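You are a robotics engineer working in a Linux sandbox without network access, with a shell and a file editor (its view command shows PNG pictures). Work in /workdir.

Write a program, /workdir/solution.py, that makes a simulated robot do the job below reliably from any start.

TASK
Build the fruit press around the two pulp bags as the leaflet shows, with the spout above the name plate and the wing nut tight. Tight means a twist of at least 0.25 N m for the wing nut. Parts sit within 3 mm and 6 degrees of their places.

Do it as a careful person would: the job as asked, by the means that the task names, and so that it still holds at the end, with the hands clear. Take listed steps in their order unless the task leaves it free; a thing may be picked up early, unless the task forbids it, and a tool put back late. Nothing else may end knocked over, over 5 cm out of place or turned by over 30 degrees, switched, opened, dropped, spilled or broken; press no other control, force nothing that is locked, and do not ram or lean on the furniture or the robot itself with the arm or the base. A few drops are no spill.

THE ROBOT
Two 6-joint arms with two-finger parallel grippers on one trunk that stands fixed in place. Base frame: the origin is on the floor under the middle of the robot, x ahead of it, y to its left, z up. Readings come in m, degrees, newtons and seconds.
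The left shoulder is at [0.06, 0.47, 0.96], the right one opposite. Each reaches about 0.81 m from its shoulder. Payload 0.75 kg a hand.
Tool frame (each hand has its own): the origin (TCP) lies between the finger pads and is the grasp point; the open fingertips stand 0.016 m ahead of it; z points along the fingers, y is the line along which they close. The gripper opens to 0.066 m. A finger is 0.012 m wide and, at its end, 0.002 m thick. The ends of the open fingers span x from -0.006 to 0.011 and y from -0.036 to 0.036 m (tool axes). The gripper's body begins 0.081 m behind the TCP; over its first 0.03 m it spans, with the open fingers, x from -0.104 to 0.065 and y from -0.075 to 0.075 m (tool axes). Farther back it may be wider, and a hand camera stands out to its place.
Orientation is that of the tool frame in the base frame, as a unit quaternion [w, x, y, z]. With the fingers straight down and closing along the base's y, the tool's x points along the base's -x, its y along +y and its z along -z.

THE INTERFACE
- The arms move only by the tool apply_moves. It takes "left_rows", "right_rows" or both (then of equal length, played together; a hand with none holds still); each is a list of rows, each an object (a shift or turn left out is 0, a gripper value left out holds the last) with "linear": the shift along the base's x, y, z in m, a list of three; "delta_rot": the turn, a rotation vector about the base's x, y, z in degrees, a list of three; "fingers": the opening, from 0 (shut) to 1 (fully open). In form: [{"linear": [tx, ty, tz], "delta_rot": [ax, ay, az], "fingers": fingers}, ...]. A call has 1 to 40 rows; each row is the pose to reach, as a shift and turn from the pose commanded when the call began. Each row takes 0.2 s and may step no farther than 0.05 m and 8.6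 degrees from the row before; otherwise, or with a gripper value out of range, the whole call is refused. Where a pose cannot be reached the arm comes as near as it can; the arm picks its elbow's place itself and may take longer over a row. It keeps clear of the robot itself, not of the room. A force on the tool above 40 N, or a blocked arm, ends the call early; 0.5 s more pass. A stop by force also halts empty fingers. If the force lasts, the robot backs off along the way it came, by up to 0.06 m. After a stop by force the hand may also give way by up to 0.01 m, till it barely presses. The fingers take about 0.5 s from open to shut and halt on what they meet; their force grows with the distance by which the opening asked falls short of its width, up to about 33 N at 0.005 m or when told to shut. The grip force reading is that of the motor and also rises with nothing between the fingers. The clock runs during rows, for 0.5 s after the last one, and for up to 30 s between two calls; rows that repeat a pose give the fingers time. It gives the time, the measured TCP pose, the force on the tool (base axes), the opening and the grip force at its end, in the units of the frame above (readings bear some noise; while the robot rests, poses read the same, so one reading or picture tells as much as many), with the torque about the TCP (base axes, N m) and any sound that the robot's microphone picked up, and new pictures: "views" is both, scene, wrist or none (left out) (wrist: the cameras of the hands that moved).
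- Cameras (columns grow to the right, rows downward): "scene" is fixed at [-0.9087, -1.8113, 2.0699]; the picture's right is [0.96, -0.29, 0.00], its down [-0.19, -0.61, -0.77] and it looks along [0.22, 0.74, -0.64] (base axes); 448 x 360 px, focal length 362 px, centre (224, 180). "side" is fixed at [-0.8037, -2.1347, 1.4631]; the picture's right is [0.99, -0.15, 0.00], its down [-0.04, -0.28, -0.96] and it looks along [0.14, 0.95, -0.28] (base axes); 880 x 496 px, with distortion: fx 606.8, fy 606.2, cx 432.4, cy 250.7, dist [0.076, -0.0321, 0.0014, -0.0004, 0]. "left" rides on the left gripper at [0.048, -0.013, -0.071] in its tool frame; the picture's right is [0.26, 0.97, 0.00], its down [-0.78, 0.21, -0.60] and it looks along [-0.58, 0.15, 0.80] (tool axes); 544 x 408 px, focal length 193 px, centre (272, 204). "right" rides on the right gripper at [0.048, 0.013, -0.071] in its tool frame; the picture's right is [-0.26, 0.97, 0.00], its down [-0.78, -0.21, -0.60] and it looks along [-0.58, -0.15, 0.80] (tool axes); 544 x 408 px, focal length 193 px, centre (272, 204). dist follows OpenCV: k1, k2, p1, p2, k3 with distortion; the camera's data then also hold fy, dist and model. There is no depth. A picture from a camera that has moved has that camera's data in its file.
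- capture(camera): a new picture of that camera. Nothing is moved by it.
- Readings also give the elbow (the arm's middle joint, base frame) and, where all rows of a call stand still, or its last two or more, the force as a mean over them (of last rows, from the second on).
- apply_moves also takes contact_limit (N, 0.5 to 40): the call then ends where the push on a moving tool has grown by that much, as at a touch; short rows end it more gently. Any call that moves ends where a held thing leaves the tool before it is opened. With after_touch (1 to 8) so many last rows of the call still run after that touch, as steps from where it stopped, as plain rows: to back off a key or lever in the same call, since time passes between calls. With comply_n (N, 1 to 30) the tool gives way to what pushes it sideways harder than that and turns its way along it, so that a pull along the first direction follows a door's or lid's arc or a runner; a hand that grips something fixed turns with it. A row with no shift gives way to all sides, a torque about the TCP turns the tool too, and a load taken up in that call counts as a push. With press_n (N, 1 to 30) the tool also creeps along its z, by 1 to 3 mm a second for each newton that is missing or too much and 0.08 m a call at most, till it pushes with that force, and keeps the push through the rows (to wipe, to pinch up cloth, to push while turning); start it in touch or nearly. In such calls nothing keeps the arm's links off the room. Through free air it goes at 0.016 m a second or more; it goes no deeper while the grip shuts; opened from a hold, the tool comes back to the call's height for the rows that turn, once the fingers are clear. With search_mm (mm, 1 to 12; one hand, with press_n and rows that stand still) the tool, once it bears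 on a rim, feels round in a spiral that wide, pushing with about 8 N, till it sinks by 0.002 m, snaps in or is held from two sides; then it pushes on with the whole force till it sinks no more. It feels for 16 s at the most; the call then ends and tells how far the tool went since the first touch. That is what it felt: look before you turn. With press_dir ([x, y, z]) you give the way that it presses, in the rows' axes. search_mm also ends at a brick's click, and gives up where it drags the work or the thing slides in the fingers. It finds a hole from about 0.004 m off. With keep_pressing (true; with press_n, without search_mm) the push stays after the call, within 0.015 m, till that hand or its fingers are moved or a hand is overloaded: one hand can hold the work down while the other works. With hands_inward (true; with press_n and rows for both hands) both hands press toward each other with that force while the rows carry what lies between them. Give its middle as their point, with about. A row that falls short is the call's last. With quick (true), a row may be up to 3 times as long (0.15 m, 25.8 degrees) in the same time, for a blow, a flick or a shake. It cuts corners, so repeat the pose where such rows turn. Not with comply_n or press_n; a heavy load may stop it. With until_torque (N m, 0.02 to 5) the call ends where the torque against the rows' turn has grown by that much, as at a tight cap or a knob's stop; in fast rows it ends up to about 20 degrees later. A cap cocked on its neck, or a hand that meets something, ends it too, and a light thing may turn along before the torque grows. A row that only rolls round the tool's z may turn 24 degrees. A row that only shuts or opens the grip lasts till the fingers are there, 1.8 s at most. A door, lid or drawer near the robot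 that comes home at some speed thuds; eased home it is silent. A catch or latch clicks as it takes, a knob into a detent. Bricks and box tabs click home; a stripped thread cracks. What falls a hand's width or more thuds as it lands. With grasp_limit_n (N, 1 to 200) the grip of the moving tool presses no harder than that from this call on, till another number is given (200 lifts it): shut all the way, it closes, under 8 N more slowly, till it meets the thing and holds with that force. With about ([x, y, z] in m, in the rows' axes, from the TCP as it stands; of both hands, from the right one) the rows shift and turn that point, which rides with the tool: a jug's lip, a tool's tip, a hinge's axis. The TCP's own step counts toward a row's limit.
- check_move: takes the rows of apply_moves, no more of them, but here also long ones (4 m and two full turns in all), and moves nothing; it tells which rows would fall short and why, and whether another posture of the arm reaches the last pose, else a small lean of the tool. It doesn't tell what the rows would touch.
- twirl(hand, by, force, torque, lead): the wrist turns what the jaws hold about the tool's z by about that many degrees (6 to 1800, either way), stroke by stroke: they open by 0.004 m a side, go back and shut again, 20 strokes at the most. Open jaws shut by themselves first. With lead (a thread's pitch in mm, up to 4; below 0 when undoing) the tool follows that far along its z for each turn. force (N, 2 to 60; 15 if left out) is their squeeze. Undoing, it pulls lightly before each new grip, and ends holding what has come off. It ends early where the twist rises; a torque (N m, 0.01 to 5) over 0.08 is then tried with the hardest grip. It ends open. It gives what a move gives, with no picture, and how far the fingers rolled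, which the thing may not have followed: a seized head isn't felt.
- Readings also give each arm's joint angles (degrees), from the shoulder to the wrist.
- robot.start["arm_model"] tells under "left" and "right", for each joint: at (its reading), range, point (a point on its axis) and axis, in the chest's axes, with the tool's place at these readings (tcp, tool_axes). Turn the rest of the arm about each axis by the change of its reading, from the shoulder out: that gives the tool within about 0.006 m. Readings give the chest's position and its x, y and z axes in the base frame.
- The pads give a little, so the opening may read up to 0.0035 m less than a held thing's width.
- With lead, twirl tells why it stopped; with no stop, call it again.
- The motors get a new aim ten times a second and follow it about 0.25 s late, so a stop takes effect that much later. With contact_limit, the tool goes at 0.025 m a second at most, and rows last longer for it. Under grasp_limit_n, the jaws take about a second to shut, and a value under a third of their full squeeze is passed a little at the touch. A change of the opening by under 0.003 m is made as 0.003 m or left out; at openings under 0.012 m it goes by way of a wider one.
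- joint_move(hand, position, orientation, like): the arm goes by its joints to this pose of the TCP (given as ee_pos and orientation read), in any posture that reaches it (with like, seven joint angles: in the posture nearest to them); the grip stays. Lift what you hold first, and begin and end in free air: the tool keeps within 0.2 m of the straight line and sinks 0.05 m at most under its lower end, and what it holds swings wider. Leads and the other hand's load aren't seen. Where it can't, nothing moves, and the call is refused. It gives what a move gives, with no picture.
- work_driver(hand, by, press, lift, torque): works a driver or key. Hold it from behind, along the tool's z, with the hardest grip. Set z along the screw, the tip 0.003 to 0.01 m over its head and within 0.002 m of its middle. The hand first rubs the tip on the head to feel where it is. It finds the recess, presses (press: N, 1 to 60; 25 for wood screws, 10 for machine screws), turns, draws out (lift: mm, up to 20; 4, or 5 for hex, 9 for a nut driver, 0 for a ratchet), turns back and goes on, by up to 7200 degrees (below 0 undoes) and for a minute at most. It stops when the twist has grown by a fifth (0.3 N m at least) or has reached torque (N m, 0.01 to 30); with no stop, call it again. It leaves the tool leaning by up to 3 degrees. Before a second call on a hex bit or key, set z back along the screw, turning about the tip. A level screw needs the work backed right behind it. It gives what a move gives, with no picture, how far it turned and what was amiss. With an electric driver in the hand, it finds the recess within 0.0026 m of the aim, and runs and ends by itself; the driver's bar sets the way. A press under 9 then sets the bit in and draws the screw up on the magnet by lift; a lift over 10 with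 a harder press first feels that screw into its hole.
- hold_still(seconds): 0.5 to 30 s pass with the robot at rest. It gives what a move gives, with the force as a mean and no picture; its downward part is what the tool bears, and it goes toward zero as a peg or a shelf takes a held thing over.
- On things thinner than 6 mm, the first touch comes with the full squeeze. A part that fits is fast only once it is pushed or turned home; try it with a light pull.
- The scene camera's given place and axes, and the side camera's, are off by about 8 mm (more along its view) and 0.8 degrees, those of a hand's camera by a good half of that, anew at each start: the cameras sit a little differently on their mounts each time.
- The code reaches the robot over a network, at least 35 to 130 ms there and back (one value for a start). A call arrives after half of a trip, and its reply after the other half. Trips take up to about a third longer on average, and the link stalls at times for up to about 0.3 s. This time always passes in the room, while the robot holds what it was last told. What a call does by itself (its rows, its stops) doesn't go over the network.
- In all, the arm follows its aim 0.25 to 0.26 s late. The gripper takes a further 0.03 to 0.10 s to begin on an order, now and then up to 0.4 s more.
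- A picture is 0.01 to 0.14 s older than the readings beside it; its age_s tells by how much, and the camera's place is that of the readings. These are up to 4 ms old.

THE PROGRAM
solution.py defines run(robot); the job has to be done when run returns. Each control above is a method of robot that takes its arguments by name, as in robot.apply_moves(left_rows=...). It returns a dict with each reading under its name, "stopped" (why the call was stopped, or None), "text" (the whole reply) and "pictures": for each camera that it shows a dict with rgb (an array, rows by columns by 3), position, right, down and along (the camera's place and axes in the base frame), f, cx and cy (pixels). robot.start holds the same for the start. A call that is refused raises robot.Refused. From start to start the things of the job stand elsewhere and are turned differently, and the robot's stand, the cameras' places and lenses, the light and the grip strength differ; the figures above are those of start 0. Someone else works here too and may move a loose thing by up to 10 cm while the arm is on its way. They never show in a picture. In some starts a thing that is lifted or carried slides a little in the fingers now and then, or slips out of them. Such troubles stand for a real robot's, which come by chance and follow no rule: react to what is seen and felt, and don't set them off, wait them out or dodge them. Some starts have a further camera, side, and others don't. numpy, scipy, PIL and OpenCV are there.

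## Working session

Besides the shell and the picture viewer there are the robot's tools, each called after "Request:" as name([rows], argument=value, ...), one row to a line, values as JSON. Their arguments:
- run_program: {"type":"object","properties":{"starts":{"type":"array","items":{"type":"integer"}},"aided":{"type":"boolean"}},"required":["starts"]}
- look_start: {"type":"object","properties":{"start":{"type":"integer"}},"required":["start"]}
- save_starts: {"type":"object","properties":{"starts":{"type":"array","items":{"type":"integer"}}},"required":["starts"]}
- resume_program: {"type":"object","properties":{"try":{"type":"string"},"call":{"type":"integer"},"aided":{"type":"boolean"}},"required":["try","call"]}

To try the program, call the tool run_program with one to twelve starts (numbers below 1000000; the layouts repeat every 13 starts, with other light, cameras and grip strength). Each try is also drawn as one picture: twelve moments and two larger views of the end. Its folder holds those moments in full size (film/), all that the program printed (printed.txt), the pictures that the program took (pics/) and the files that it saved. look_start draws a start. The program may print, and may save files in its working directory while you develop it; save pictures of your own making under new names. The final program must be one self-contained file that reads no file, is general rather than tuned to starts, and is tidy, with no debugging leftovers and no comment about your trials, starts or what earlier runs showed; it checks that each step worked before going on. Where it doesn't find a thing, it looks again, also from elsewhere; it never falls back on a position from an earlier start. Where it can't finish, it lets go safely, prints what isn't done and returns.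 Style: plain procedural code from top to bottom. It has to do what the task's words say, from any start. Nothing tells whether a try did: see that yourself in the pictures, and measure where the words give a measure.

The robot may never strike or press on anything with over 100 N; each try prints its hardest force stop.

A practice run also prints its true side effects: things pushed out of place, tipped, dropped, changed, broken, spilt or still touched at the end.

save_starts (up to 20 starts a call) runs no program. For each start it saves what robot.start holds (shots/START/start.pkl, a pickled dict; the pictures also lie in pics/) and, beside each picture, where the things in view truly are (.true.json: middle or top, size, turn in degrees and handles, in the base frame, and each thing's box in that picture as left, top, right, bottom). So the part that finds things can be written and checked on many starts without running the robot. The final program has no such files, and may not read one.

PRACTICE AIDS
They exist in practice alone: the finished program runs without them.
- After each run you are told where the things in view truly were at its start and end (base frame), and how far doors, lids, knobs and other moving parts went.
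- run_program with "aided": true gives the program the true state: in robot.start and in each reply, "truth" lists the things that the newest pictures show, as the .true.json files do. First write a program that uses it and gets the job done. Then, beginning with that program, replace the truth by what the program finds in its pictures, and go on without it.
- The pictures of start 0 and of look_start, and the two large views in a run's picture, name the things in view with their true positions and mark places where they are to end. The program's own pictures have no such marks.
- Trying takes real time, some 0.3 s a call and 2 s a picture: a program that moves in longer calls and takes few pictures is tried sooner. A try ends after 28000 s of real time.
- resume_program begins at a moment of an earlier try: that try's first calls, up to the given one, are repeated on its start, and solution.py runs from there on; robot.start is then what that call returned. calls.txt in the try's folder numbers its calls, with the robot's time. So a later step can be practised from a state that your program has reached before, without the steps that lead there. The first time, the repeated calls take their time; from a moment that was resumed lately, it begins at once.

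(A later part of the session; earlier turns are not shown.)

```bash
cd /workdir && wc -l src/* dev/* && cat src/a_geo.py src/b_arm.py
```

```text
       95 src/a_geo.py
      191 src/b_arm.py
      113 src/c_see.py
       81 src/d_parts.py
      231 src/e_vision.py
      148 src/f_calib.py
       79 src/g_plan.py
      147 src/h_find.py
      168 src/i_hand.py
      136 src/j_build.py
        9 src/z_run.py
       36 dev/ba0.py
       28 dev/c1.pkl
       13 dev/c1.py
       19 dev/c2.py
        4 dev/c3.pkl
       29 dev/c3.py
        3 dev/c4.pkl
       20 dev/c4.py
       15 dev/c5.py
       16 dev/d1.py
       31 dev/e1.py
       38 dev/e2.py
       26 dev/e3.py
       22 dev/e4.py
       31 dev/e5.py
       28 dev/e6.py
       17 dev/f1.py
       10 dev/f2.py
        7 dev/g1.py
   310217 dev/g2.pkl
       15 dev/g2.py
       35 dev/g3.py
       15 dev/g4.py
       11 dev/geo.py
       64 dev/hooks.py
        9 dev/lg.py
       58 dev/lib0.py
       15 dev/m_base.py
       17 dev/m_pan.py
       26 dev/m_rest.py
       10 dev/mk.sh
       11 dev/mont.py
       12 dev/n1.py
       31 dev/n2.py
       38 dev/n3.py
       27 dev/off.py
       15 dev/p1.py
       12 dev/p2.py
        9 dev/p3.py
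     5910 dev/pan_cams.pkl
       13 dev/s1.py
       14 dev/s2.py
        7 dev/s3.py
        7 dev/sub.py
       11 dev/sv.py
       12 dev/t1.py
     2449 dev/t2.pkl
       19 dev/t2.py
       21 dev/t3.py
      231 dev/vis.py
       24 dev/x1.py
       17 dev/zoom.py
   321173 total
"""Builds the fruit press. Lengths are in mm, angles in degrees, poses are 4 x 4 matrices."""
import cv2
import numpy as np
from scipy.optimize import least_squares
from scipy.spatial import ConvexHull
from scipy.spatial.transform import Rotation

TABLE = 750.0
HANDS = ("left", "right")
STATE = {}


class Mishap(Exception):
    """Something did not go as meant; the step can be tried again."""


# ---------------------------------------------------------------- geometry

def turn(vector):
    return cv2.Rodrigues(np.radians(np.asarray(vector, float)))[0]


def rz(angle):
    return turn([0, 0, angle])


def ry(angle):
    return turn([0, angle, 0])


def frame(place=(0, 0, 0), axes=np.eye(3)):
    pose = np.eye(4)
    pose[:3, :3], pose[:3, 3] = axes, place
    return pose


def inv(pose):
    return frame(-pose[:3, :3].T @ pose[:3, 3], pose[:3, :3].T)


def apply(pose, points):
    return np.asarray(points) @ pose[:3, :3].T + pose[:3, 3]


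def shifted(pose, shift):
    return frame(pose[:3, 3] + shift, pose[:3, :3])


def raised(pose, height):
    return shifted(pose, [0, 0, height])


def nudge(pose, step):
    return frame(pose[:3, 3] + step[:3], turn(step[3:]) @ pose[:3, :3])


def gap(pose, other):
    """The shift and turn that lead from other to pose."""
    spin = Rotation.from_matrix(pose[:3, :3] @ other[:3, :3].T).as_rotvec(degrees=True)
    return np.r_[pose[:3, 3] - other[:3, 3], spin]


def size(vector):
    return float(np.linalg.norm(vector))


def apart(pose, other):
    """Distance as seen from above."""
    return size(pose[:2, 3] - other[:2, 3])


def bearing(vector):
    return float(np.degrees(np.arctan2(vector[1], vector[0])))


def yaw(pose):
    return bearing(pose[:3, 0])


def tilt(pose):
    return float(np.degrees(np.arccos(np.clip(pose[2, 2], -1, 1))))


def wrap(angle, period=360):
    return (angle + period / 2) % period - period / 2


def spread(pose, sigmas, about=None):
    """Covariance of a pose that may shift along and turn about the axes of the frame about."""
    about = frame(pose[:3, 3]) if about is None else about
    axes, lever = about[:3, :3].T, pose[:3, 3] - about[:3, 3]
    modes = np.block([[axes, np.zeros((3, 3))], [np.radians(np.cross(axes, lever)), axes]])
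    return modes.T @ np.diag(np.square(sigmas)) @ modes


# ---------------------------------------------------------------- arms

SIDE = {"left": -1, "right": 1}
SHOULDER = {"left": np.array([60, 470, 960.0]), "right": np.array([60, -470, 960.0])}
UPPER_ARM, ELBOW_BEND, FOREARM, WRIST = 305.86, 11.227, 300.0, 199.7
LOWEST = np.array([-120, -60, 27, -100, 14, -170])
HIGHEST = np.array([120, 66, 160, 100, 120, 170])
FRICTION = np.array([0.3, 0.7, 0.45, 0.1, 0.1, 0.3])    # how far each joint trails its command
SAG = np.array([0, 0.15, 0.17, 0.8, 0.6, 0])            # degrees for each N m of weight
DOWN = np.diag([-1.0, 1, -1])
OPEN = 66.0


def links(hand, q):
    """The tool's pose, and a point and the axis of each joint."""
    side = SIDE[hand]
    waist = rz(side * q[0])
    fore = waist @ ry(q[1] + q[2])
    rolled = fore @ rz(side * q[3])
    axes = rolled @ ry(q[4]) @ rz(side * q[5])
    shoulder = SHOULDER[hand]
    elbow = shoulder + UPPER_ARM * (waist @ ry(q[1] + ELBOW_BEND))[:, 2]
    wrist = elbow + FOREARM * fore[:, 2]
    return (frame(wrist + WRIST * axes[:, 2], axes), [shoulder, shoulder, elbow, wrist, wrist, wrist],
            [side * waist[:, 2], waist[:, 1], waist[:, 1], side * fore[:, 2], rolled[:, 1], side * axes[:, 2]])


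def solve(hand, pose):
    """Joint angles for a pose; the arm is stretched where the pose is too far."""
    side = SIDE[hand]
    wrist = pose[:3, 3] - WRIST * pose[:3, 2] - SHOULDER[hand]
    bend = np.arccos(np.clip((wrist @ wrist - UPPER_ARM ** 2 - FOREARM ** 2) / (2 * UPPER_ARM * FOREARM), -1, 1))
    upper = np.arctan2(size(wrist[:2]), wrist[2]) - np.arctan2(FOREARM * np.sin(bend), UPPER_ARM + FOREARM * np.cos(bend))
    rest = (rz(bearing(wrist)) @ ry(np.degrees(upper + bend))).T @ pose[:3, :3]
    return np.array([side * bearing(wrist), np.degrees(upper) - ELBOW_BEND, np.degrees(bend) + ELBOW_BEND,
                     side * bearing(rest[:, 2]), tilt(rest), side * bearing([-rest[2, 0], rest[2, 1]])])


def sag(hand, q):
    """How far the arm's own weight pulls each joint off its command."""
    tool, points, axes = links(hand, q)
    shoulder, elbow, wrist = points[1:4]
    masses = [(0.79, shoulder + 0.68 * (elbow - shoulder), 2), (0.73, elbow + 0.62 * (wrist - elbow), 3),
              (0.72, wrist + 92 * tool[:3, 2] - 10 * tool[:3, 0], 6)]
    return SAG * [sum(np.cross(centre - points[j], [0, 0, -0.00981 * mass]) @ axes[j]
                      for mass, centre, borne_by in masses if j < borne_by) for j in range(6)]


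def errors(hand, values=None):
    """The calibration of an arm: six joint offsets, the shift and turn of its camera, the shift of its shoulder."""
    start = 15 * HANDS.index(hand)
    return (STATE["values"] if values is None else values)[start:start + 15]


def true_pose(hand, angles, values=None):
    known = errors(hand, values)
    return shifted(links(hand, angles + known[:6])[0], known[12:])


def motor_angles(hand, pose):
    known = errors(hand)
    return solve(hand, shifted(pose, -known[12:])) - known[:6]


def leeway(hand, pose):
    """How far inside their working ranges the joints are at a pose."""
    q = motor_angles(hand, pose)
    return min((q - LOWEST).min(), (HIGHEST - q).min())


def tool_pose(hand):
    """Where the tool truly is."""
    return true_pose(hand, STATE[hand]["angles"])


def aim(hand):
    """Where the tool was last sent."""
    return true_pose(hand, STATE[hand]["aim"])


def heading(hand, place):
    return bearing(np.asarray(place)[:2] - SHOULDER[hand][:2])


def leaning(toward, lean, roll=0):
    """Tool axes with the fingers pointing lean degrees off the vertical, toward a bearing."""
    return rz(toward) @ ry(-lean) @ DOWN @ rz(roll)


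def take_readings(reply):
    STATE["reply"] = reply
    for hand in HANDS:
        axes = Rotation.from_quat(np.roll(reply[hand + "_orientation"], -1)).as_matrix()
        STATE[hand]["angles"] = solve(hand, frame(1000 * np.array(reply[hand + "_ee_pos"]), axes))
        STATE[hand]["opening"] = 1000 * reply[hand + "_opening"]


def correct_command(hand, gain):
    """Brings the notion of the commanded pose into line with where the free arm rests."""
    arm = STATE[hand]
    miss = gap(links(hand, arm["angles"])[0], links(hand, arm["aim"])[0])
    if size(miss[:3]) > 8 or size(miss[3:]) > 2.5:
        gain = 1
    arm["command"] = nudge(arm["command"], gain * miss)


def send(hand, path, opening=None, gain=0.0, **options):
    """Plays a list of motor angles, one for each row. False if the torque asked for ended it."""
    arm = STATE[hand]
    while path:
        piece, path = path[:22], path[22:]
        poses = [links(hand, q - sag(hand, q))[0] for q in piece]
        steps = [gap(pose, arm["command"]) for pose in poses]
        count = int(max(size(steps[0][:3]) / 40, size(steps[0][3:]) / 7)) + 1
        steps = [steps[0] * k / count for k in range(1, count)] + steps
        rows = [{"linear": (step[:3] / 1000).tolist(), "delta_rot": step[3:].tolist()} for step in steps]
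        if opening is not None:
            rows[0]["fingers"] = float(np.clip(opening / OPEN, 0, 1))
        take_readings(STATE["robot"].apply_moves(**{hand + "_rows": rows}, **options))
        arm["command"], arm["aim"] = poses[-1], piece[-1]
        if STATE["reply"]["stopped"]:
            arm["aim"] = arm["angles"]
            arm["command"] = links(hand, arm["angles"] - sag(hand, arm["angles"]) / 2)[0]
            if "until_torque" in options:
                return False
            raise Mishap(STATE["reply"]["stopped"])
    if gain:
        correct_command(hand, gain)
    return True


def route(hand, start, goal, pace):
    """Motor angles along a straight line, eased at both ends; pace is the longest step."""
    first, last = motor_angles(hand, start), motor_angles(hand, goal)
    swing = np.abs(last - first)
    spin = swing[5] + 0.5 * (swing[0] + swing[3] + swing[4])
    count = max(1, int(np.ceil(1.3 * max(size(goal[:3, 3] - start[:3, 3]) / pace, spin / 7))))
    while True:
        shares = np.linspace(0, 1, count + 1)
        shares -= 0.3 * np.sin(2 * np.pi * shares) / (2 * np.pi)
        poses = [frame(start[:3, 3] + share * (goal[:3, 3] - start[:3, 3]),
                       true_pose(hand, first + share * (last - first))[:3, :3]) for share in shares]
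        if max(size(gap(a, b)[3:]) for a, b in zip(poses, poses[1:])) < 7:
            return [motor_angles(hand, pose) for pose in poses]
        count += 1 + count // 6


def move(hand, *goals, pace=30.0, opening=None, free=True, **options):
    """Moves the tool through poses, leading each joint by its friction. free says that it ends touching nothing."""
    path, start = [STATE[hand]["aim"]], aim(hand)
    for goal in goals:
        path += route(hand, start, goal, pace)[1:]
        start = goal
    rows, lead = [path[0]], np.zeros(6)
    for before, q in zip(path, path[1:]):
        lead = np.clip(lead + 4 * (q - before), -1, 1)
        rows.append(q + lead * FRICTION)
    return send(hand, rows + [rows[-1], rows[-1], path[-1]], opening, 0.5 * free, **options)


def shake(hand, goal, gain=0.0):
    """Shakes the joints free of their friction."""
    q = motor_angles(hand, goal)
    send(hand, [q + (-1) ** k * (2.4 - 0.2 * k) * FRICTION * [1, 1, -1, 1, 1, 1] for k in range(13)], gain=gain)


def settle(hand, goal, within=0.7):
    """Brings the free tool to rest near a goal."""
    if size(gap(goal, aim(hand))) > 4:
        move(hand, goal, pace=10)
    for gain in (0.9, 0.6, 0.6, 0.6):
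        shake(hand, goal, gain)
        if size(gap(tool_pose(hand), goal)[:3] * [1, 1, 0.7]) < within:
            break


def sink(hand, goal):
    """Brings the tool the last bit to a goal at which it may touch something."""
    move(hand, goal, pace=5, free=False)
    shake(hand, goal)
    miss = gap(goal, tool_pose(hand))[:3]
    if size(miss) > 1.5:
        shake(hand, shifted(goal, miss.clip(-3, 3)))


def fingers(hand, opening, **options):
    """Opens or shuts the jaws and gives the opening that they reach."""
    send(hand, [STATE[hand]["aim"]] * 6, opening, **options)
    return STATE[hand]["opening"]
```

```bash
cd /workdir && cat src/c_see.py src/d_parts.py
```

```text
# ---------------------------------------------------------------- shapes

# An edge is a row of point, direction, side and kind. On its side it is brighter or warmer, as its kind says.
ANY, BRIGHT, WARM = 0, 1, 2
CHANNELS = np.float32([[0.6, 0.3, 0.1], [1, -0.2, -0.8]])


def line(a, b, side=(0, 0, 0), kind=ANY, step=3.0):
    a, b = np.array(a, float), np.array(b, float)
    count = max(2, int(size(b - a) / step))
    shares = (np.arange(count)[:, None] + 0.7) / (count + 0.4)
    return np.c_[a + shares * (b - a), np.tile(np.r_[(b - a) / size(b - a), side, kind], (count, 1))]


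def circle(radius, z, outward=0, kind=ANY, count=48, notch=0):
    angles = np.radians(notch + (360 - 2 * notch) * (np.arange(count) + 0.5) / count)
    c, s, o = np.cos(angles), np.sin(angles), np.zeros(count)
    return np.c_[radius * c, radius * s, o + z, -s, c, o, outward * c, outward * s, o, o + kind]


def bore(top):
    """The edge of a chamfered hole for the spindle."""
    return circle(6.5, top - 1.2, 1, BRIGHT, 24)


def oblong(x0, x1, y0, y1, z, outward=0, kind=ANY):
    return np.vstack([line((x0, y0, z), (x1, y0, z), (0, -outward, 0), kind),
                      line((x0, y1, z), (x1, y1, z), (0, outward, 0), kind),
                      line((x0, y0, z), (x0, y1, z), (-outward, 0, 0), kind),
                      line((x1, y0, z), (x1, y1, z), (outward, 0, 0), kind)])


def placed(edges, pose):
    axes = pose[:3, :3].T
    return np.c_[apply(pose, edges[:, :3]), edges[:, 3:6] @ axes, edges[:, 6:9] @ axes, edges[:, 9]]


def dots(radius, z, count=8):
    return circle(radius, z, count=count)[:, :3]


def box(x0, x1, y0, y1, z0, z1, bevel=0.0):
    """Corners of a box."""
    corners = np.array([(x, y, z) for x in (x0, x1) for y in (y0, y1) for z in (z0, z1)], float)
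    inward = bevel * np.sign(corners.mean(0) - corners)
    return np.unique(np.vstack([corners + inward * (1 - axis) for axis in np.eye(3)]), axis=0)


def drum(radius, z0, z1, bevel=0.0, count=36):
    """Corners of an upright cylinder."""
    rims = {(radius - bevel, z0), (radius, z0 + bevel), (radius, z1 - bevel), (radius - bevel, z1)}
    return np.vstack([dots(r, z, count) for r, z in sorted(rims)])


def ring(inner, outer, z0, z1, count=16):
    """Corners of the convex pieces of a ring."""
    rims = np.array([dots(r, z, count) for r in (inner / np.cos(np.pi / count), outer) for z in (z0, z1)])
    return [np.vstack([rims[:, k - 1], rims[:, k]]) for k in range(count)]


def faces(corners):
    return np.unique(ConvexHull(corners).equations.round(4), axis=0)


def cloud(pieces):
    """Points some 5 mm apart on the surface of convex pieces."""
    weights = np.random.default_rng(0).dirichlet([0.4] * 3, 500)
    points = np.vstack([(weights[:4000 // len(c)] @ c[ConvexHull(c).simplices]).reshape(-1, 3) for c in pieces])
    return points[np.unique(points // 5 @ [1, 1e3, 1e6], return_index=True)[1]]


def silhouette(corners, eye, kind):
    """The edges that bound a convex body as seen from the eye."""
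    rays = corners - eye
    rays /= np.linalg.norm(rays, axis=1)[:, None]
    ahead = rays.max(0) + rays.min(0)
    across = np.linalg.svd(ahead[None])[2][1:]
    flat = rays @ across.T / np.maximum(rays @ ahead / size(ahead), 0.02)[:, None]
    order = cv2.convexHull(flat.astype(np.float32), returnPoints=False)[:, 0]
    following = np.roll(order, -1)
    ends = np.r_[0, np.cumsum(np.linalg.norm(rays[following] - rays[order], axis=1))]
    count = int(np.clip(ends[-1] * 60, 24, 110))
    position = np.interp((np.arange(count) + 0.5) / count * ends[-1], ends, np.arange(len(ends)))
    a, b = corners[order[position.astype(int)]], corners[following[position.astype(int)]]
    points = a + (position % 1)[:, None] * (b - a)
    inward = np.cross(b - a, points - eye)
    inward *= np.sign((inward * (corners.mean(0) - points)).sum(1))[:, None]
    along, inward = [v / np.linalg.norm(v, axis=1)[:, None] for v in (b - a, inward)]
    return np.c_[points, along, inward, np.full(count, kind)]


def hidden(points, eye, bodies):
    """Which points lie behind the bodies, a list of parts with their poses."""
    covered = np.zeros(len(points), bool)
    for part, pose in bodies:
        local, local_eye = apply(inv(pose), points), apply(inv(pose), eye)
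        for planes in part["solids"]:
            a, b = local @ planes[:, :3].T + planes[:, 3] + 0.3, planes[:, :3] @ local_eye + planes[:, 3] + 0.3
            crossing = a / np.where(np.abs(a - b) < 1e-9, 1e-9, a - b)
            enter = np.where(a > 0, np.where(b > 0, 2, crossing), 0).max(1)
            leave = np.where((a <= 0) & (b > 0), crossing, 1).min(1)
            covered |= enter < leave
    return covered


def shape(name, edges=(), lumps=(), solids=(), spots=(), turns=0):
    """A part: its fixed edges, convex lumps whose outlines show, further solids that hide things,
    spots with their tints, and how many turns about z look nearly alike (0 if it is round)."""
    pieces = [corners for corners, _ in lumps] + list(solids)
    return {"name": name, "edges": np.vstack([np.zeros((0, 10)), *edges]), "lumps": lumps, "spots": spots, "turns": turns,
            "solids": [faces(corners) for corners in pieces], "corners": np.vstack(pieces), "cloud": cloud(pieces)}


# ---------------------------------------------------------------- the parts

# Tints are log red/green, log green/blue and log brightness against the table, then the width of each.
RED = (0.93, 0.08, -0.7, 0.4, 0.2, 0.9)
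IRON = (0.0, -0.02, -0.8, 0.07, 0.08, 0.45)
STEEL = (0.02, 0.0, 0.1, 0.08, 0.08, 0.8)
YELLOW = (0.2, 0.6, -0.2, 0.2, 0.45, 0.9)
PULP = (0.11, 0.42, 0.1, 0.09, 0.33, 0.6)
BEECH = (0.22, 0.34, -0.1, 0.12, 0.18, 0.7)
OAK = (0.31, 0.36, -0.4, 0.13, 0.17, 0.6)
WALNUT = (0.28, 0.21, -0.7, 0.13, 0.13, 0.55)
BRASS = (0.22, 1.05, -0.3, 0.18, 0.5, 1.0)
SHADE = (0.0, 0.0, -1.2, 0.15, 0.15, 0.8)

DECK, SPINDLE_TOP = 32.0, 202.0             # heights on the base
FLOOR, SLOT_FLOOR, SLOT_RADIUS = 16.0, 4.0, 49.1    # measures of the pan

SPINDLE = np.vstack([drum(5.6, 48, 197, count=16), dots(4, SPINDLE_TOP, 16)])
BASE = shape("base", turns=2, lumps=[(box(-80, 80, -80, 80, 12, DECK, 2.5), ANY), (SPINDLE, ANY)],
             edges=[oblong(-8, 8, -8, 8, 48)], solids=[box(-8, 8, -8, 8, DECK, 48)],
             spots=[(np.vstack([dots(95, DECK, 4), dots(68, DECK)]), IRON)])
NAME_PLATE = line((80.2, -44, 21.5), (80.2, 44, 21.5), step=5)[:, :3]

SLOT_EDGES = np.vstack([oblong(43.6, 54.65, -15.55, 15.55, FLOOR, 1, BRIGHT), line((58, -15.5, FLOOR), (58, 15.5, FLOOR), (-1, 0, 0), BRIGHT)])
PAN = shape(
    "pan", turns=8,
    edges=[placed(SLOT_EDGES, frame(axes=rz(45 * k))) for k in range(8)]
    + [oblong(-8.5, 8.5, -8.5, 8.5, FLOOR, 1, BRIGHT), circle(75, 21, -1, ANY, 90, 8), circle(72.45, 21, 1, BRIGHT, 90, 8),
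       circle(75, 0, -1, WARM, 60, 10), oblong(-2.5, 2.5, 9.6, 39.7, 25.6), oblong(-2.5, 2.5, -39.7, -9.6, 25.6),
       line((76, 10.6, 12), (98, 10.6, 12), (0, -1, 0), WARM), line((76, -10.6, 12), (98, -10.6, 12), (0, 1, 0), WARM)],
    solids=[drum(75, 0, 4), drum(57, 0, FLOOR, count=16), box(-2.5, 2.5, 9.6, 39.7, 0, 25.6), box(-2.5, 2.5, -39.7, -9.6, 0, 25.6)]
    + ring(72, 75, 0, 19.8),
    spots=[(np.vstack([dots(28, FLOOR, 4), dots(66, 18), [(x, y, 10) for x in (84, 92) for y in (-4, 4)]]), RED)])


def pillow():
    directions = np.vstack([dots(np.cos(a), np.sin(a), 24) for a in np.radians(np.arange(-82.5, 90, 15))])
    return directions / ((np.abs(directions) ** 3.5).sum(1) ** (1 / 3.5))[:, None] * [28, 14.5, 27] + [0, 0, 27]


BAG = shape("pulp bag", turns=2, lumps=[(pillow(), WARM)],
            spots=[(np.array([(x, y, 51.0) for x in (-19, -7, 7, 19) for y in (-8, 8)]), PULP)])

STAVE = shape("stave", turns=2, lumps=[(box(-15, 15, -5, 5, 0, 85, 0.8), WARM)], edges=[oblong(-14.6, 14.6, -4.6, 4.6, 84.7)],
              spots=[(np.array([(x, y, z) for x in (-10, 0, 10) for y, z in ((0, 85), (-5, 70), (5, 70), (-5, 30), (5, 30))]), BEECH)])

RACK_SLOTS = [frame([x, y, 6]) for y in (-28, 28) for x in (-78, -26, 26, 78)]
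RACK = shape("rack", turns=2, lumps=[(box(-102, 102, -40, 40, 0, 26), ANY)])
FULL_RACK = shape("rack of staves", turns=2, lumps=RACK["lumps"] + [(apply(slot, STAVE["corners"]), WARM) for slot in RACK_SLOTS],
                  spots=[(np.array([apply(slot, [x, 0, 85]) for slot in RACK_SLOTS for x in (-8, 8)]), BEECH)])

HOOP = shape("hoop", edges=[circle(60.1, 16, count=72), circle(45.5, 16, count=60), circle(60, 0, count=60)],
             solids=ring(45.5, 60.3, 13.5, 16) + ring(57, 60.3, 0, 16), spots=[(dots(53, 16), STEEL)])

PLATE = shape("pressing plate", lumps=[(drum(42, 0, 12, 0.8), WARM)], solids=[drum(16.8, 0, 30)],
              edges=[bore(30), circle(16.8, 29.8, count=36)], spots=[(dots(33, 12), OAK), (dots(12, 30, 4), OAK)])

SPACER = shape("spacer", lumps=[(drum(24, 0, 18, 0.8), WARM)], edges=[bore(18)], spots=[(dots(17, 18), WALNUT)])

WASHER = shape("washer", solids=[drum(19, 0, 8, 0.5)], edges=[bore(8), circle(18.9, 7.7, count=30)],
               spots=[(dots(12, 8), STEEL), (dots(2.5, 8, 5), SHADE)])

WING = np.array([(x, y, z) for x, z in ((11, 4), (28, 11), (28, 27), (21, 29), (11, 19.5)) for y in (-2.6, 2.6)])
NUT = shape("wing nut", turns=2, lumps=[(drum(12, 0, 20, 0.6), WARM), (WING, WARM), (WING * [-1, 1, 1], WARM)], edges=[bore(20)],
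            spots=[(np.vstack([dots(10, 20, 4), [(x, 0, 29) for x in (-25, -19, 19, 25)]]), BRASS)])

# The gripper in the tool frame: the middle between the fingertips, the pieces of a finger, and the body.
TIP = np.array([3.5, 0, 16])
FINGER = [np.array([(x, depth, z) for x, z, depths in rims for depth in depths], float) for rims in (
    [(8.7, 16, (0, 1.8)), (-1.1, 16, (0, 1.8)), (19, -36, (5.15, 25)), (-19.7, -36, (5.15, 25))],
    [(19, -36, (5, 27)), (25, -42, (6, 28)), (27, -49, (7, 28)), (25, -55, (7, 28)), (19, -58, (8, 28)),
     (-25, -58, (8, 28)), (-25, -51, (7, 28)), (-20, -36, (5, 27))],
    [(x, z, (8, 28)) for x in (-22, 19) for z in (-58, -81)])]
GRIPPER = [box(-17, 22, -75, 75, -108, -81), box(40, 66, -24, 24, -92, -66), box(22, 66, -24, 24, -125, -85),
           box(-104, -17, -28, 28, -145, -103), box(-35, 35, -35, 35, -235, -105)]


def jaws(opening):
    """The convex pieces of both fingers, the tips first."""
    return [(corners + [0, opening / 2, 0]) * [1, side, 1] for corners in FINGER for side in (-1, 1)]
```

```bash
cd /workdir && cat src/e_vision.py src/f_calib.py
```

```text
# ---------------------------------------------------------------- seeing

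def mount(hand, values=None):
    """The camera's pose in the tool frame."""
    side = SIDE[hand]
    right, along = np.array([-side * 0.25624, 0.96661, 0]), np.array([-0.57684, -side * 0.15292, 0.80241])
    return nudge(frame([48, 13 * side, -71], np.c_[right, np.cross(along, right), along]), errors(hand, values)[6:12])


def project(view, points):
    local = apply(inv(view["camera"]), points)
    return view["centre"] + view["focal"] * local[..., :2] / np.maximum(local[..., 2:], 1)


def orient(view):
    """Sets a view's poses and the mask of its fingers by the present calibration."""
    view["tool"] = true_pose(view["hand"], view["angles"])
    view["camera"] = view["tool"] @ mount(view["hand"])
    mask = np.zeros(view["image"].shape[:2], np.uint8)
    for corners in jaws(view["opening"]):
        pixels = project(view, apply(view["tool"], corners))
        cv2.fillConvexPoly(mask, cv2.convexHull(pixels.clip(-9999, 9999).round().astype(np.int32)), 1)
    mask[[0, -1]] = mask[:, [0, -1]] = 1
    view["blind"] = cv2.dilate(mask, np.ones((7, 7))) > 0
    return view


def make_view(hand, picture, angles, opening):
    image = np.asarray(picture["rgb"], np.float32)
    view = orient({"hand": hand, "angles": angles, "opening": opening, "image": image, "focal": picture["f"],
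                   "centre": np.array([picture["cx"], picture["cy"]]) - 0.5})
    logs = np.log(cv2.GaussianBlur(image, (0, 0), 1) + 8)
    tints = np.dstack([logs[..., 0] - logs[..., 1], logs[..., 1] - logs[..., 2], logs.mean(2)])
    upper = tints[:200][~view["blind"][:200]]
    cast = STATE[hand].setdefault("cast", np.median(upper[:, :2], 0))
    grey = upper[np.argsort(np.abs(upper[:, :2] - cast).sum(1))[:len(upper) // 3], 2]
    view["tints"] = tints - np.float32([*cast, np.percentile(grey, 60)])
    return view


def look(hand):
    take_readings(STATE["robot"].apply_moves(**{hand + "_rows": [{"linear": [0, 0, 0]}]}, views="wrist"))
    return make_view(hand, STATE["reply"]["pictures"][hand], STATE[hand]["angles"], STATE[hand]["opening"])


def cells(view, pixels):
    """Rows and columns of pixels; those outside the picture fall on its blind border."""
    height, width = view["blind"].shape
    return (pixels[..., 1].clip(0, height - 1) + 0.5).astype(int), (pixels[..., 0].clip(0, width - 1) + 0.5).astype(int)


def seen_edges(view, part, pose, bodies=()):
    """The edges of a part that show in a view, with their pixels and normals."""
    eye = view["camera"][:3, 3]
    edges = np.vstack([part["edges"]] + [silhouette(c, apply(inv(pose), eye), kind) for c, kind in part["lumps"]])
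    world = placed(edges, pose)
    pixels = project(view, world[:, :3])
    along, side = [project(view, world[:, :3] + 0.1 * world[:, k:k + 3]) - pixels for k in (3, 6)]
    normals = np.c_[along[:, 1], -along[:, 0]] / (np.linalg.norm(along, axis=1)[:, None] + 1e-12)
    normals *= np.where((normals * side).sum(1) < 0, -1, 1)[:, None]
    shown = ~view["blind"][cells(view, pixels)]
    world[:len(part["edges"]), :3] += 1.5 * pose[:3, 2]     # edges at the foot of a chamfer still show
    shown[shown] = ~hidden(world[shown, :3], eye, [(part, pose), *bodies])
    return edges[shown], pixels[shown], normals[shown]


def nearest_edges(view, pixels, normals, kinds, reach):
    """How far along each normal the picture has a fitting edge, and how clear that edge is."""
    steps = np.arange(-reach - 1, reach + 1.01, 0.5)
    profile = 0
    for aside in (-1, 0, 1):
        at = (pixels + aside * normals[:, ::-1] * [-1, 1])[:, None] + steps[:, None] * normals[:, None]
        profile += cv2.remap(view["image"], at.astype(np.float32), None, cv2.INTER_CUBIC, None, cv2.BORDER_REPLICATE) / 3
    slope = profile[:, 3:-1] - profile[:, 1:-3] + 0.5 * (profile[:, 4:] - profile[:, :-4])
    slope /= profile.mean((1, 2))[:, None, None] + 30
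    rows = np.arange(len(pixels))
    strength = np.dstack([np.sqrt((slope ** 2).mean(2)), slope @ CHANNELS.T])[rows, :, kinds.astype(int)]
    before, here, after, steps = strength[:, :-2], strength[:, 1:-1], strength[:, 2:], steps[3:-3]
    peaks = (here > before) & (here >= after) & (here > 0.04)
    best = (peaks * np.sqrt(np.abs(here)) * np.exp(-(steps / reach) ** 2)).argmax(1)
    before, here, after, found = before[rows, best], here[rows, best], after[rows, best], peaks[rows, best]
    offsets = steps[best] + 0.25 * (before - after) / np.minimum(before - 2 * here + after, -1e-9)
    return np.where(found, offsets, 0), np.where(found, np.clip(here / 0.15, 0, 1), 0)


def tint_map(view, tint):
    """How well each pixel matches a tint, from 0 to 1."""
    if tint not in view:
        mean, width = np.float32(tint).reshape(2, 3)
        view[tint] = 1 / (1 + (((view["tints"] - mean) / width) ** 2).sum(2) ** 2)
    return view[tint]


def tint_match(view, part, pose, bodies=()):
    """The share of a part's visible spots that have their tint."""
    matches = []
    for spots, tint in part["spots"]:
        points = apply(pose, spots)
        at = cells(view, project(view, points))
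        shown = ~view["blind"][at] & ~hidden(points, view["camera"][:3, 3], [(part, pose), *bodies])
        matches += list(tint_map(view, tint)[at][shown])
    return (sum(matches) + 0.25) / (len(matches) + 0.5)


def refine(view, part, pose, guess, doubt, bodies=(), reaches=(5, 3, 2, 1.5)):
    """Draws a pose onto the picture's edges. Gives the pose, its merit from 0 to 1, and its information matrix."""
    prior, camera = np.linalg.inv(doubt), view["camera"]
    for reach in reaches:
        edges, pixels, normals = seen_edges(view, part, pose, bodies)
        if len(edges) < 8:
            return {"pose": pose, "merit": 0.0, "sharpness": 0.0, "information": 0 * prior}
        offsets, clarity = nearest_edges(view, pixels, normals, edges[:, 9], reach)
        for _ in range(3):
            points = apply(pose, edges[:, :3])
            misses = ((project(view, points) - pixels) * normals).sum(1) - offsets
            local = apply(inv(camera), points)
            pull = np.c_[normals, -(normals * local[:, :2]).sum(1) / local[:, 2]] * view["focal"] / local[:, 2:]
            pull = pull @ camera[:3, :3].T
            rows = np.c_[pull, np.radians(np.cross(points - pose[:3, 3], pull))]
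            weights = clarity / (1 + (4 * misses / reach) ** 2)
            information = rows.T @ (rows * weights[:, None])
            pose = nudge(pose, -np.linalg.solve(information + prior, rows.T @ (weights * misses) + prior @ gap(pose, guess)))
    sharpness = (clarity * np.exp(-misses ** 2 / (0.75 + (0.4 * view["focal"] / local[:, 2]) ** 2))).sum() / (len(edges) + 10)
    merit = sharpness * np.sqrt(tint_match(view, part, pose, bodies))
    return {"pose": pose, "merit": merit, "sharpness": sharpness, "information": information}


def edge_maps(view, blur):
    """Nearness to an edge of each of twelve directions and three kinds, for each pixel."""
    if "slopes" not in view:
        smooth = cv2.GaussianBlur(view["image"], (0, 0), 0.8)
        scale = 0.48 * (cv2.GaussianBlur(smooth.mean(2), (0, 0), 3)[..., None] + 30)
        dx, dy = cv2.Sobel(smooth, -1, 1, 0) / scale, cv2.Sobel(smooth, -1, 0, 1) / scale
        xx, xy, yy, kx, ky = (dx * dx).mean(2), (dx * dy).mean(2), (dy * dy).mean(2), dx @ CHANNELS.T, dy @ CHANNELS.T
        view["slopes"] = []
        for c, s in np.float32([(np.cos(a), np.sin(a)) for a in np.arange(12) * np.pi / 6]):
            power = np.abs(c * c * xx + 2 * c * s * xy + s * s * yy)
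            kinds = np.dstack([np.sqrt(power) - np.sqrt(np.abs(xx + yy - power)), c * kx + s * ky - np.abs(c * ky - s * kx)])
            view["slopes"].append((255 * kinds.clip(0, 1)).astype(np.uint8))
    if blur not in view:
        view[blur] = np.array([cv2.GaussianBlur(cv2.dilate(m, np.ones((blur, blur))), (0, 0), blur / 2) for m in view["slopes"]])
        view[blur][:, view["blind"]] = 70
    return view[blur]


def tint_scores(view, spots, places, axes):
    """For many poses at once, how well the spots match their tints."""
    scores = [np.zeros((len(places), 1))]
    for points, tint in spots:
        at = cells(view, project(view, places[:, None] + points @ axes.transpose(0, 2, 1)))
        scores.append(np.where(view["blind"][at], 0.3, tint_map(view, tint)[at]))
    return np.hstack(scores).mean(1)


def fit(view, part, guess, doubt, bodies=(), count=2500):
    """The best pose of a part near a guess whose covariance is doubt."""
    edges, _, normals = seen_edges(view, part, guess, bodies)
    if len(edges) < 8:
        return refine(view, part, guess, guess, doubt, bodies)
    chosen = np.linspace(0, len(edges) - 1, min(len(edges), 100)).astype(int)
    points, kinds = edges[chosen, :3], edges[chosen, 9].astype(int)
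    directions = np.round(np.arctan2(normals[chosen, 1], normals[chosen, 0]) * 6 / np.pi).astype(int) % 12
    spots = [(p[~hidden(apply(guess, p), view["camera"][:3, 3], [(part, guess), *bodies])], tint) for p, tint in part["spots"]]
    random, root = np.random.default_rng(0), np.linalg.cholesky(doubt)
    draws = random.normal(size=(count, 6)) * np.linspace(0.1, 1.4, count)[:, None] ** 0.5
    for blur, scatter in ((7, 0.3), (7, 0.15), (3, 0.08), (3, 0)):
        steps = draws @ root.T
        places = guess[:3, 3] + steps[:, :3]
        axes = Rotation.from_rotvec(steps[:, 3:], degrees=True).as_matrix() @ guess[:3, :3]
        rows, columns = cells(view, project(view, places[:, None] + points @ axes.transpose(0, 2, 1)))
        scores = edge_maps(view, blur)[directions, rows, columns, kinds].mean(1) / 255
        scores += 0.3 * tint_scores(view, spots, places, axes) - 0.002 * (draws ** 2).sum(1)
        draws = draws[np.argsort(-scores)]
        if scatter:
            draws = np.repeat(draws[:30], 25, 0) + scatter * random.normal(size=(750, 6))
    starts = [nudge(guess, root @ draws[0]), nudge(guess, root @ draws[8]), guess]
    return max((refine(view, part, start, guess, doubt, bodies) for start in starts), key=lambda found: found["merit"])


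def sweep(view, part, rest, keep=5):
    """Likely poses of a part anywhere in a view. rest gives its height and the way it lies."""
    random = np.random.default_rng(0)
    count = 120000 if part["turns"] else 50000
    pixels = random.uniform(size=(count, 2)) * view["blind"].shape[::-1]
    rays = np.c_[(pixels - view["centre"]) / view["focal"], np.ones(count)] @ view["camera"][:3, :3].T
    rays = rays[~view["blind"][cells(view, pixels)] & (rays[:, 2] < -0.4 * np.linalg.norm(rays, axis=1))]
    eye = view["camera"][:3, 3]
    places = eye + rays * ((apply(rest, part["spots"][0][0])[:, 2].mean() - eye[2]) / rays[:, 2:])
    places[:, 2] = rest[2, 3]
    places = places[(places[:, 0] > 170) & (places[:, 0] < 830) & (np.abs(places[:, 1]) < 800)]
    if len(places) == 0:
        return []
    spins = random.uniform(0, 360 * bool(part["turns"]), (len(places), 1)) * [0, 0, 1]
    axes = Rotation.from_rotvec(spins, degrees=True).as_matrix() @ rest[:3, :3]
    scores = tint_scores(view, part["spots"], places, axes)
    best = np.argsort(-scores)[:max(1500, min(30000, int((scores > 0.5).sum())))]
    places, axes, scores = places[best], axes[best].transpose(0, 2, 1), scores[best]
    above = apply(inv(rest), [0, 0, 1e4])
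    edges = np.vstack([part["edges"]] + [silhouette(corners, above, kind) for corners, kind in part["lumps"]])
    edges = edges[~hidden(edges[:, :3], above, [(part, frame())])]
    edges = edges[np.linspace(0, len(edges) - 1, 48).astype(int)]
    points = places[:, None] + edges[:, :3] @ axes
    pixels = project(view, points)
    along = project(view, points + edges[:, 3:6] @ axes) - pixels
    directions = np.round(np.arctan2(along[..., 0], -along[..., 1]) * 6 / np.pi).astype(int) % 12
    scores *= edge_maps(view, 3)[(directions, *cells(view, pixels), ANY)].mean(1)
    poses = []
    while len(poses) < keep and scores.max() > 20:
        k = scores.argmax()
        poses.append(frame(places[k], axes[k].T))
        scores[np.linalg.norm(places - places[k], axis=1) < max(20, 0.5 * np.ptp(part["corners"][:, 1]))] = 0
    return poses


def detect(view, part, rest, keep=4, bodies=(), level=0.4):
    """Fits of a part anywhere in a view, the best first. level is the doubt about the camera's tilt."""
    found = []
    for pose in sweep(view, part, rest, keep):
        doubt = spread(pose, [5, 5, 0.5, 0.1, 0.1, 7 if part["turns"] else 0.1])
        doubt += spread(pose, [0, 0, 0, level, level, 0])
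        ray = np.r_[pose[:3, 3] - view["camera"][:3, 3], 0, 0, 0]
        doubt += np.outer(ray, ray) * (0.015 * level) ** 2
        best = fit(view, part, pose, doubt, bodies, 1200)
        if part["turns"] > 2 and best["merit"] > 0.15:
            others = [best["pose"] @ frame(axes=rz(360 * k / part["turns"])) for k in range(part["turns"])]
            best = max((refine(view, part, other, other, doubt, bodies) for other in others), key=lambda f: f["merit"])
        found.append(best)
    found.sort(key=lambda f: -f["merit"])
    return [f for k, f in enumerate(found) if all(apart(f["pose"], g["pose"]) > 20 for g in found[:k])]


# ---------------------------------------------------------------- calibration

ERROR_SIZES = np.tile([2, 1.5, 1.5, 5, 1.5, 3, 5, 5, 5, 0.3, 0.3, 0.3, 5, 5, 2], 2)
OVERHEAD = TABLE + 260      # the tool clears everything at this height
LOOKOUTS = {"left": [(500, 150), (430, 330), (620, 300), (450, -50), (640, 100), (330, 130), (550, 480), (300, 400)],
            "right": [(530, -90), (430, -230), (430, -430), (580, -300), (580, -520), (310, -330), (400, 30), (400, -600),
                      (270, -130), (680, -150)]}
STANCES = [(25, 15, 60), (15, -15, 125), (35, 0, 75), (25, -20, 0), (15, 15, -65), (30, 10, -125), (35, -15, -70), (10, 0, 0)]


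def vantage(hand, place, distance, lean=0, bank=0, roll=0, lowest=OVERHEAD):
    """A pose within reach from which the camera sees a place clear of the fingers."""
    axes = rz(heading(hand, place)) @ turn([bank, 0, 0]) @ leaning(0, lean, roll)
    pose = frame(place - axes @ (mount(hand)[:3, 3] + distance * np.array([-0.1, 0, 1])), axes)
    pose[2, 3] = max(pose[2, 3], lowest)
    for _ in range(60):
        if leeway(hand, pose) > 2:
            break
        outward = 8 * np.sign(motor_angles(hand, pose)[2] - 60)
        pose = shifted(pose, rz(heading(hand, place))[:, 0] * outward)
    return pose


def view_from_above(hand, place):
    """Looks at a place on the table from clear above."""
    lean = np.clip((size(place[:2] - SHOULDER[hand][:2]) - 480) / 7, 0, 35)
    rise(hand)
    move(hand, vantage(hand, np.r_[place[:2], TABLE], 330 / np.cos(np.radians(lean)), lean), opening=OPEN)
    return look(hand)


def within_reach(hand, pose):
    """A pose drawn in toward the shoulder as far as the arm's reach demands."""
    while motor_angles(hand, pose)[2] < LOWEST[2]:
        pose = shifted(pose, -3 * rz(heading(hand, apply(pose, [0, 0, -WRIST])))[:, 0])
    return pose


def rise(hand, height=OVERHEAD):
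    if aim(hand)[2, 3] < height - 10:
        move(hand, within_reach(hand, raised(aim(hand), height - aim(hand)[2, 3])), pace=20)


def park(hand):
    rise(hand)
    move(hand, frame([380, SHOULDER[hand][1], OVERHEAD + 20], DOWN), opening=OPEN)


def mark_pose(index, values=None):
    x, y, angle = (STATE["values"] if values is None else values)[30 + 3 * index:33 + 3 * index]
    return frame([x, y, TABLE], rz(angle))


def adjust(values, sightings):
    """The calibration and the places of the landmarks that best explain the sightings."""
    def misfits(values):
        mounts = {hand: mount(hand, values) for hand in HANDS}
        rows = [values[:30] / ERROR_SIZES]
        for hand, angles, index, pose, weight in sightings:
            from_tool = frame() if index is None else inv(true_pose(hand, angles, values)) @ mark_pose(index, values)
            rows.append(weight @ gap(inv(mounts[hand]) @ from_tool, pose))
        return np.concatenate(rows)
    return least_squares(misfits, values, loss="soft_l1", f_scale=2, ftol=1e-4, max_nfev=25)


def record(view, found, index, values, twist=0):
    """Adds a sighting of a landmark, or with no index of the fingers, to the calibration, unless it is at odds with it."""
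    to_camera = np.kron(np.eye(2), view["camera"][:3, :3].T)
    doubt = np.linalg.inv(found["information"] + 1e-4 * np.eye(6)) + np.diag([0.2] * 3 + [0.02] * 3)
    weight = np.linalg.cholesky(np.linalg.inv(to_camera @ doubt @ to_camera.T)).T
    pose = inv(view["camera"]) @ found["pose"] @ frame(axes=rz(twist))
    sightings = STATE["sightings"] + [(view["hand"], view["angles"], index, pose, weight)]
    result = adjust(values, sightings)
    if result.cost > STATE["misfit"] + 18:
        return False
    STATE.update(sightings=sightings, values=result.x, misfit=result.cost)
    return True


def record_landmark(view, part, found, period):
    """A landmark that is not where it was counts as a new one."""
    values, pose = STATE["values"], found["pose"]
    options = [((len(values) - 30) // 3, np.r_[values, pose[:2, 3], yaw(pose)])]
    if part["name"] in STATE["marks"]:
        options.insert(0, (STATE["marks"][part["name"]], values))
    for index, start in options:
        if record(view, found, index, start, period * round((yaw(mark_pose(index, start)) - yaw(pose)) / period)):
            STATE["marks"][part["name"]] = index
            return True
    return False


def sight_fingers(views):
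    """Ties the camera to the fingertips, which stand out in the median of many views."""
    last = views[-1]
    picture = {"rgb": np.median([view["image"] for view in views], 0), "f": last["focal"],
               "cx": last["centre"][0] + 0.5, "cy": last["centre"][1] + 0.5}
    view = make_view(last["hand"], picture, last["angles"], last["opening"])
    view["blind"][1:-1, 1:-1] = False
    pieces = jaws(np.median([view["opening"] for view in views]))
    tips = shape("fingers", lumps=[(corners, ANY) for corners in pieces[:2]], solids=[c + [0, 0, 5] for c in pieces[2:]])
    record(view, fit(view, tips, view["tool"], spread(view["tool"], [2, 2, 3, 0.3, 0.3, 0.3])), None, STATE["values"])


def sight_landmarks(view):
    """Uses the base and the pan in a view for the calibration. True if one of them served."""
    served = False
    for part, period in ((BASE, 90), (PAN, 45)):
        level = 1 if any(sighting[0] == view["hand"] for sighting in STATE["sightings"]) else 3.5
        for found in detect(view, part, frame([0, 0, TABLE]), 2, level=level)[:1]:
            if found["merit"] > 0.45 and in_sight(view, part, found["pose"]) > 0.6 and record_landmark(view, part, found, period):
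                served = True
                orient(view)
    return served


def in_sight(view, part, pose):
    """The share of a part that is in the picture and not behind the fingers."""
    points = np.vstack([spots for spots, _ in part["spots"]])
    return 1 - view["blind"][cells(view, project(view, apply(pose, points)))].mean()


def calibrate(hand):
    """Finds the errors of an arm's readings from views of the base and the pan. Gives these views."""
    rise(hand)
    views = []
    for place in LOOKOUTS[hand]:
        view = view_from_above(hand, np.array(place))
        if sight_landmarks(view):
            views.append(view)
            break
    if not views:
        raise RuntimeError("neither the base nor the pan is to be seen")
    for count, (lean, bank, roll) in enumerate(STANCES * 2):
        if count >= len(STANCES) and len(views) >= len(STANCES):
            break
        places = [mark_pose(index)[:3, 3] for index in STATE["marks"].values()]
        place = min(places, key=lambda p: size(p - SHOULDER[hand]))
        move(hand, vantage(hand, place + [0, 0, 30], 320, lean, bank, roll + 15 * (count // len(STANCES))))
        view = look(hand)
        if sight_landmarks(view):
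            views.append(view)
    if len(views) < 6:
        raise RuntimeError(f"the {hand} arm could not be calibrated")
    sight_fingers(views)
    return views
```

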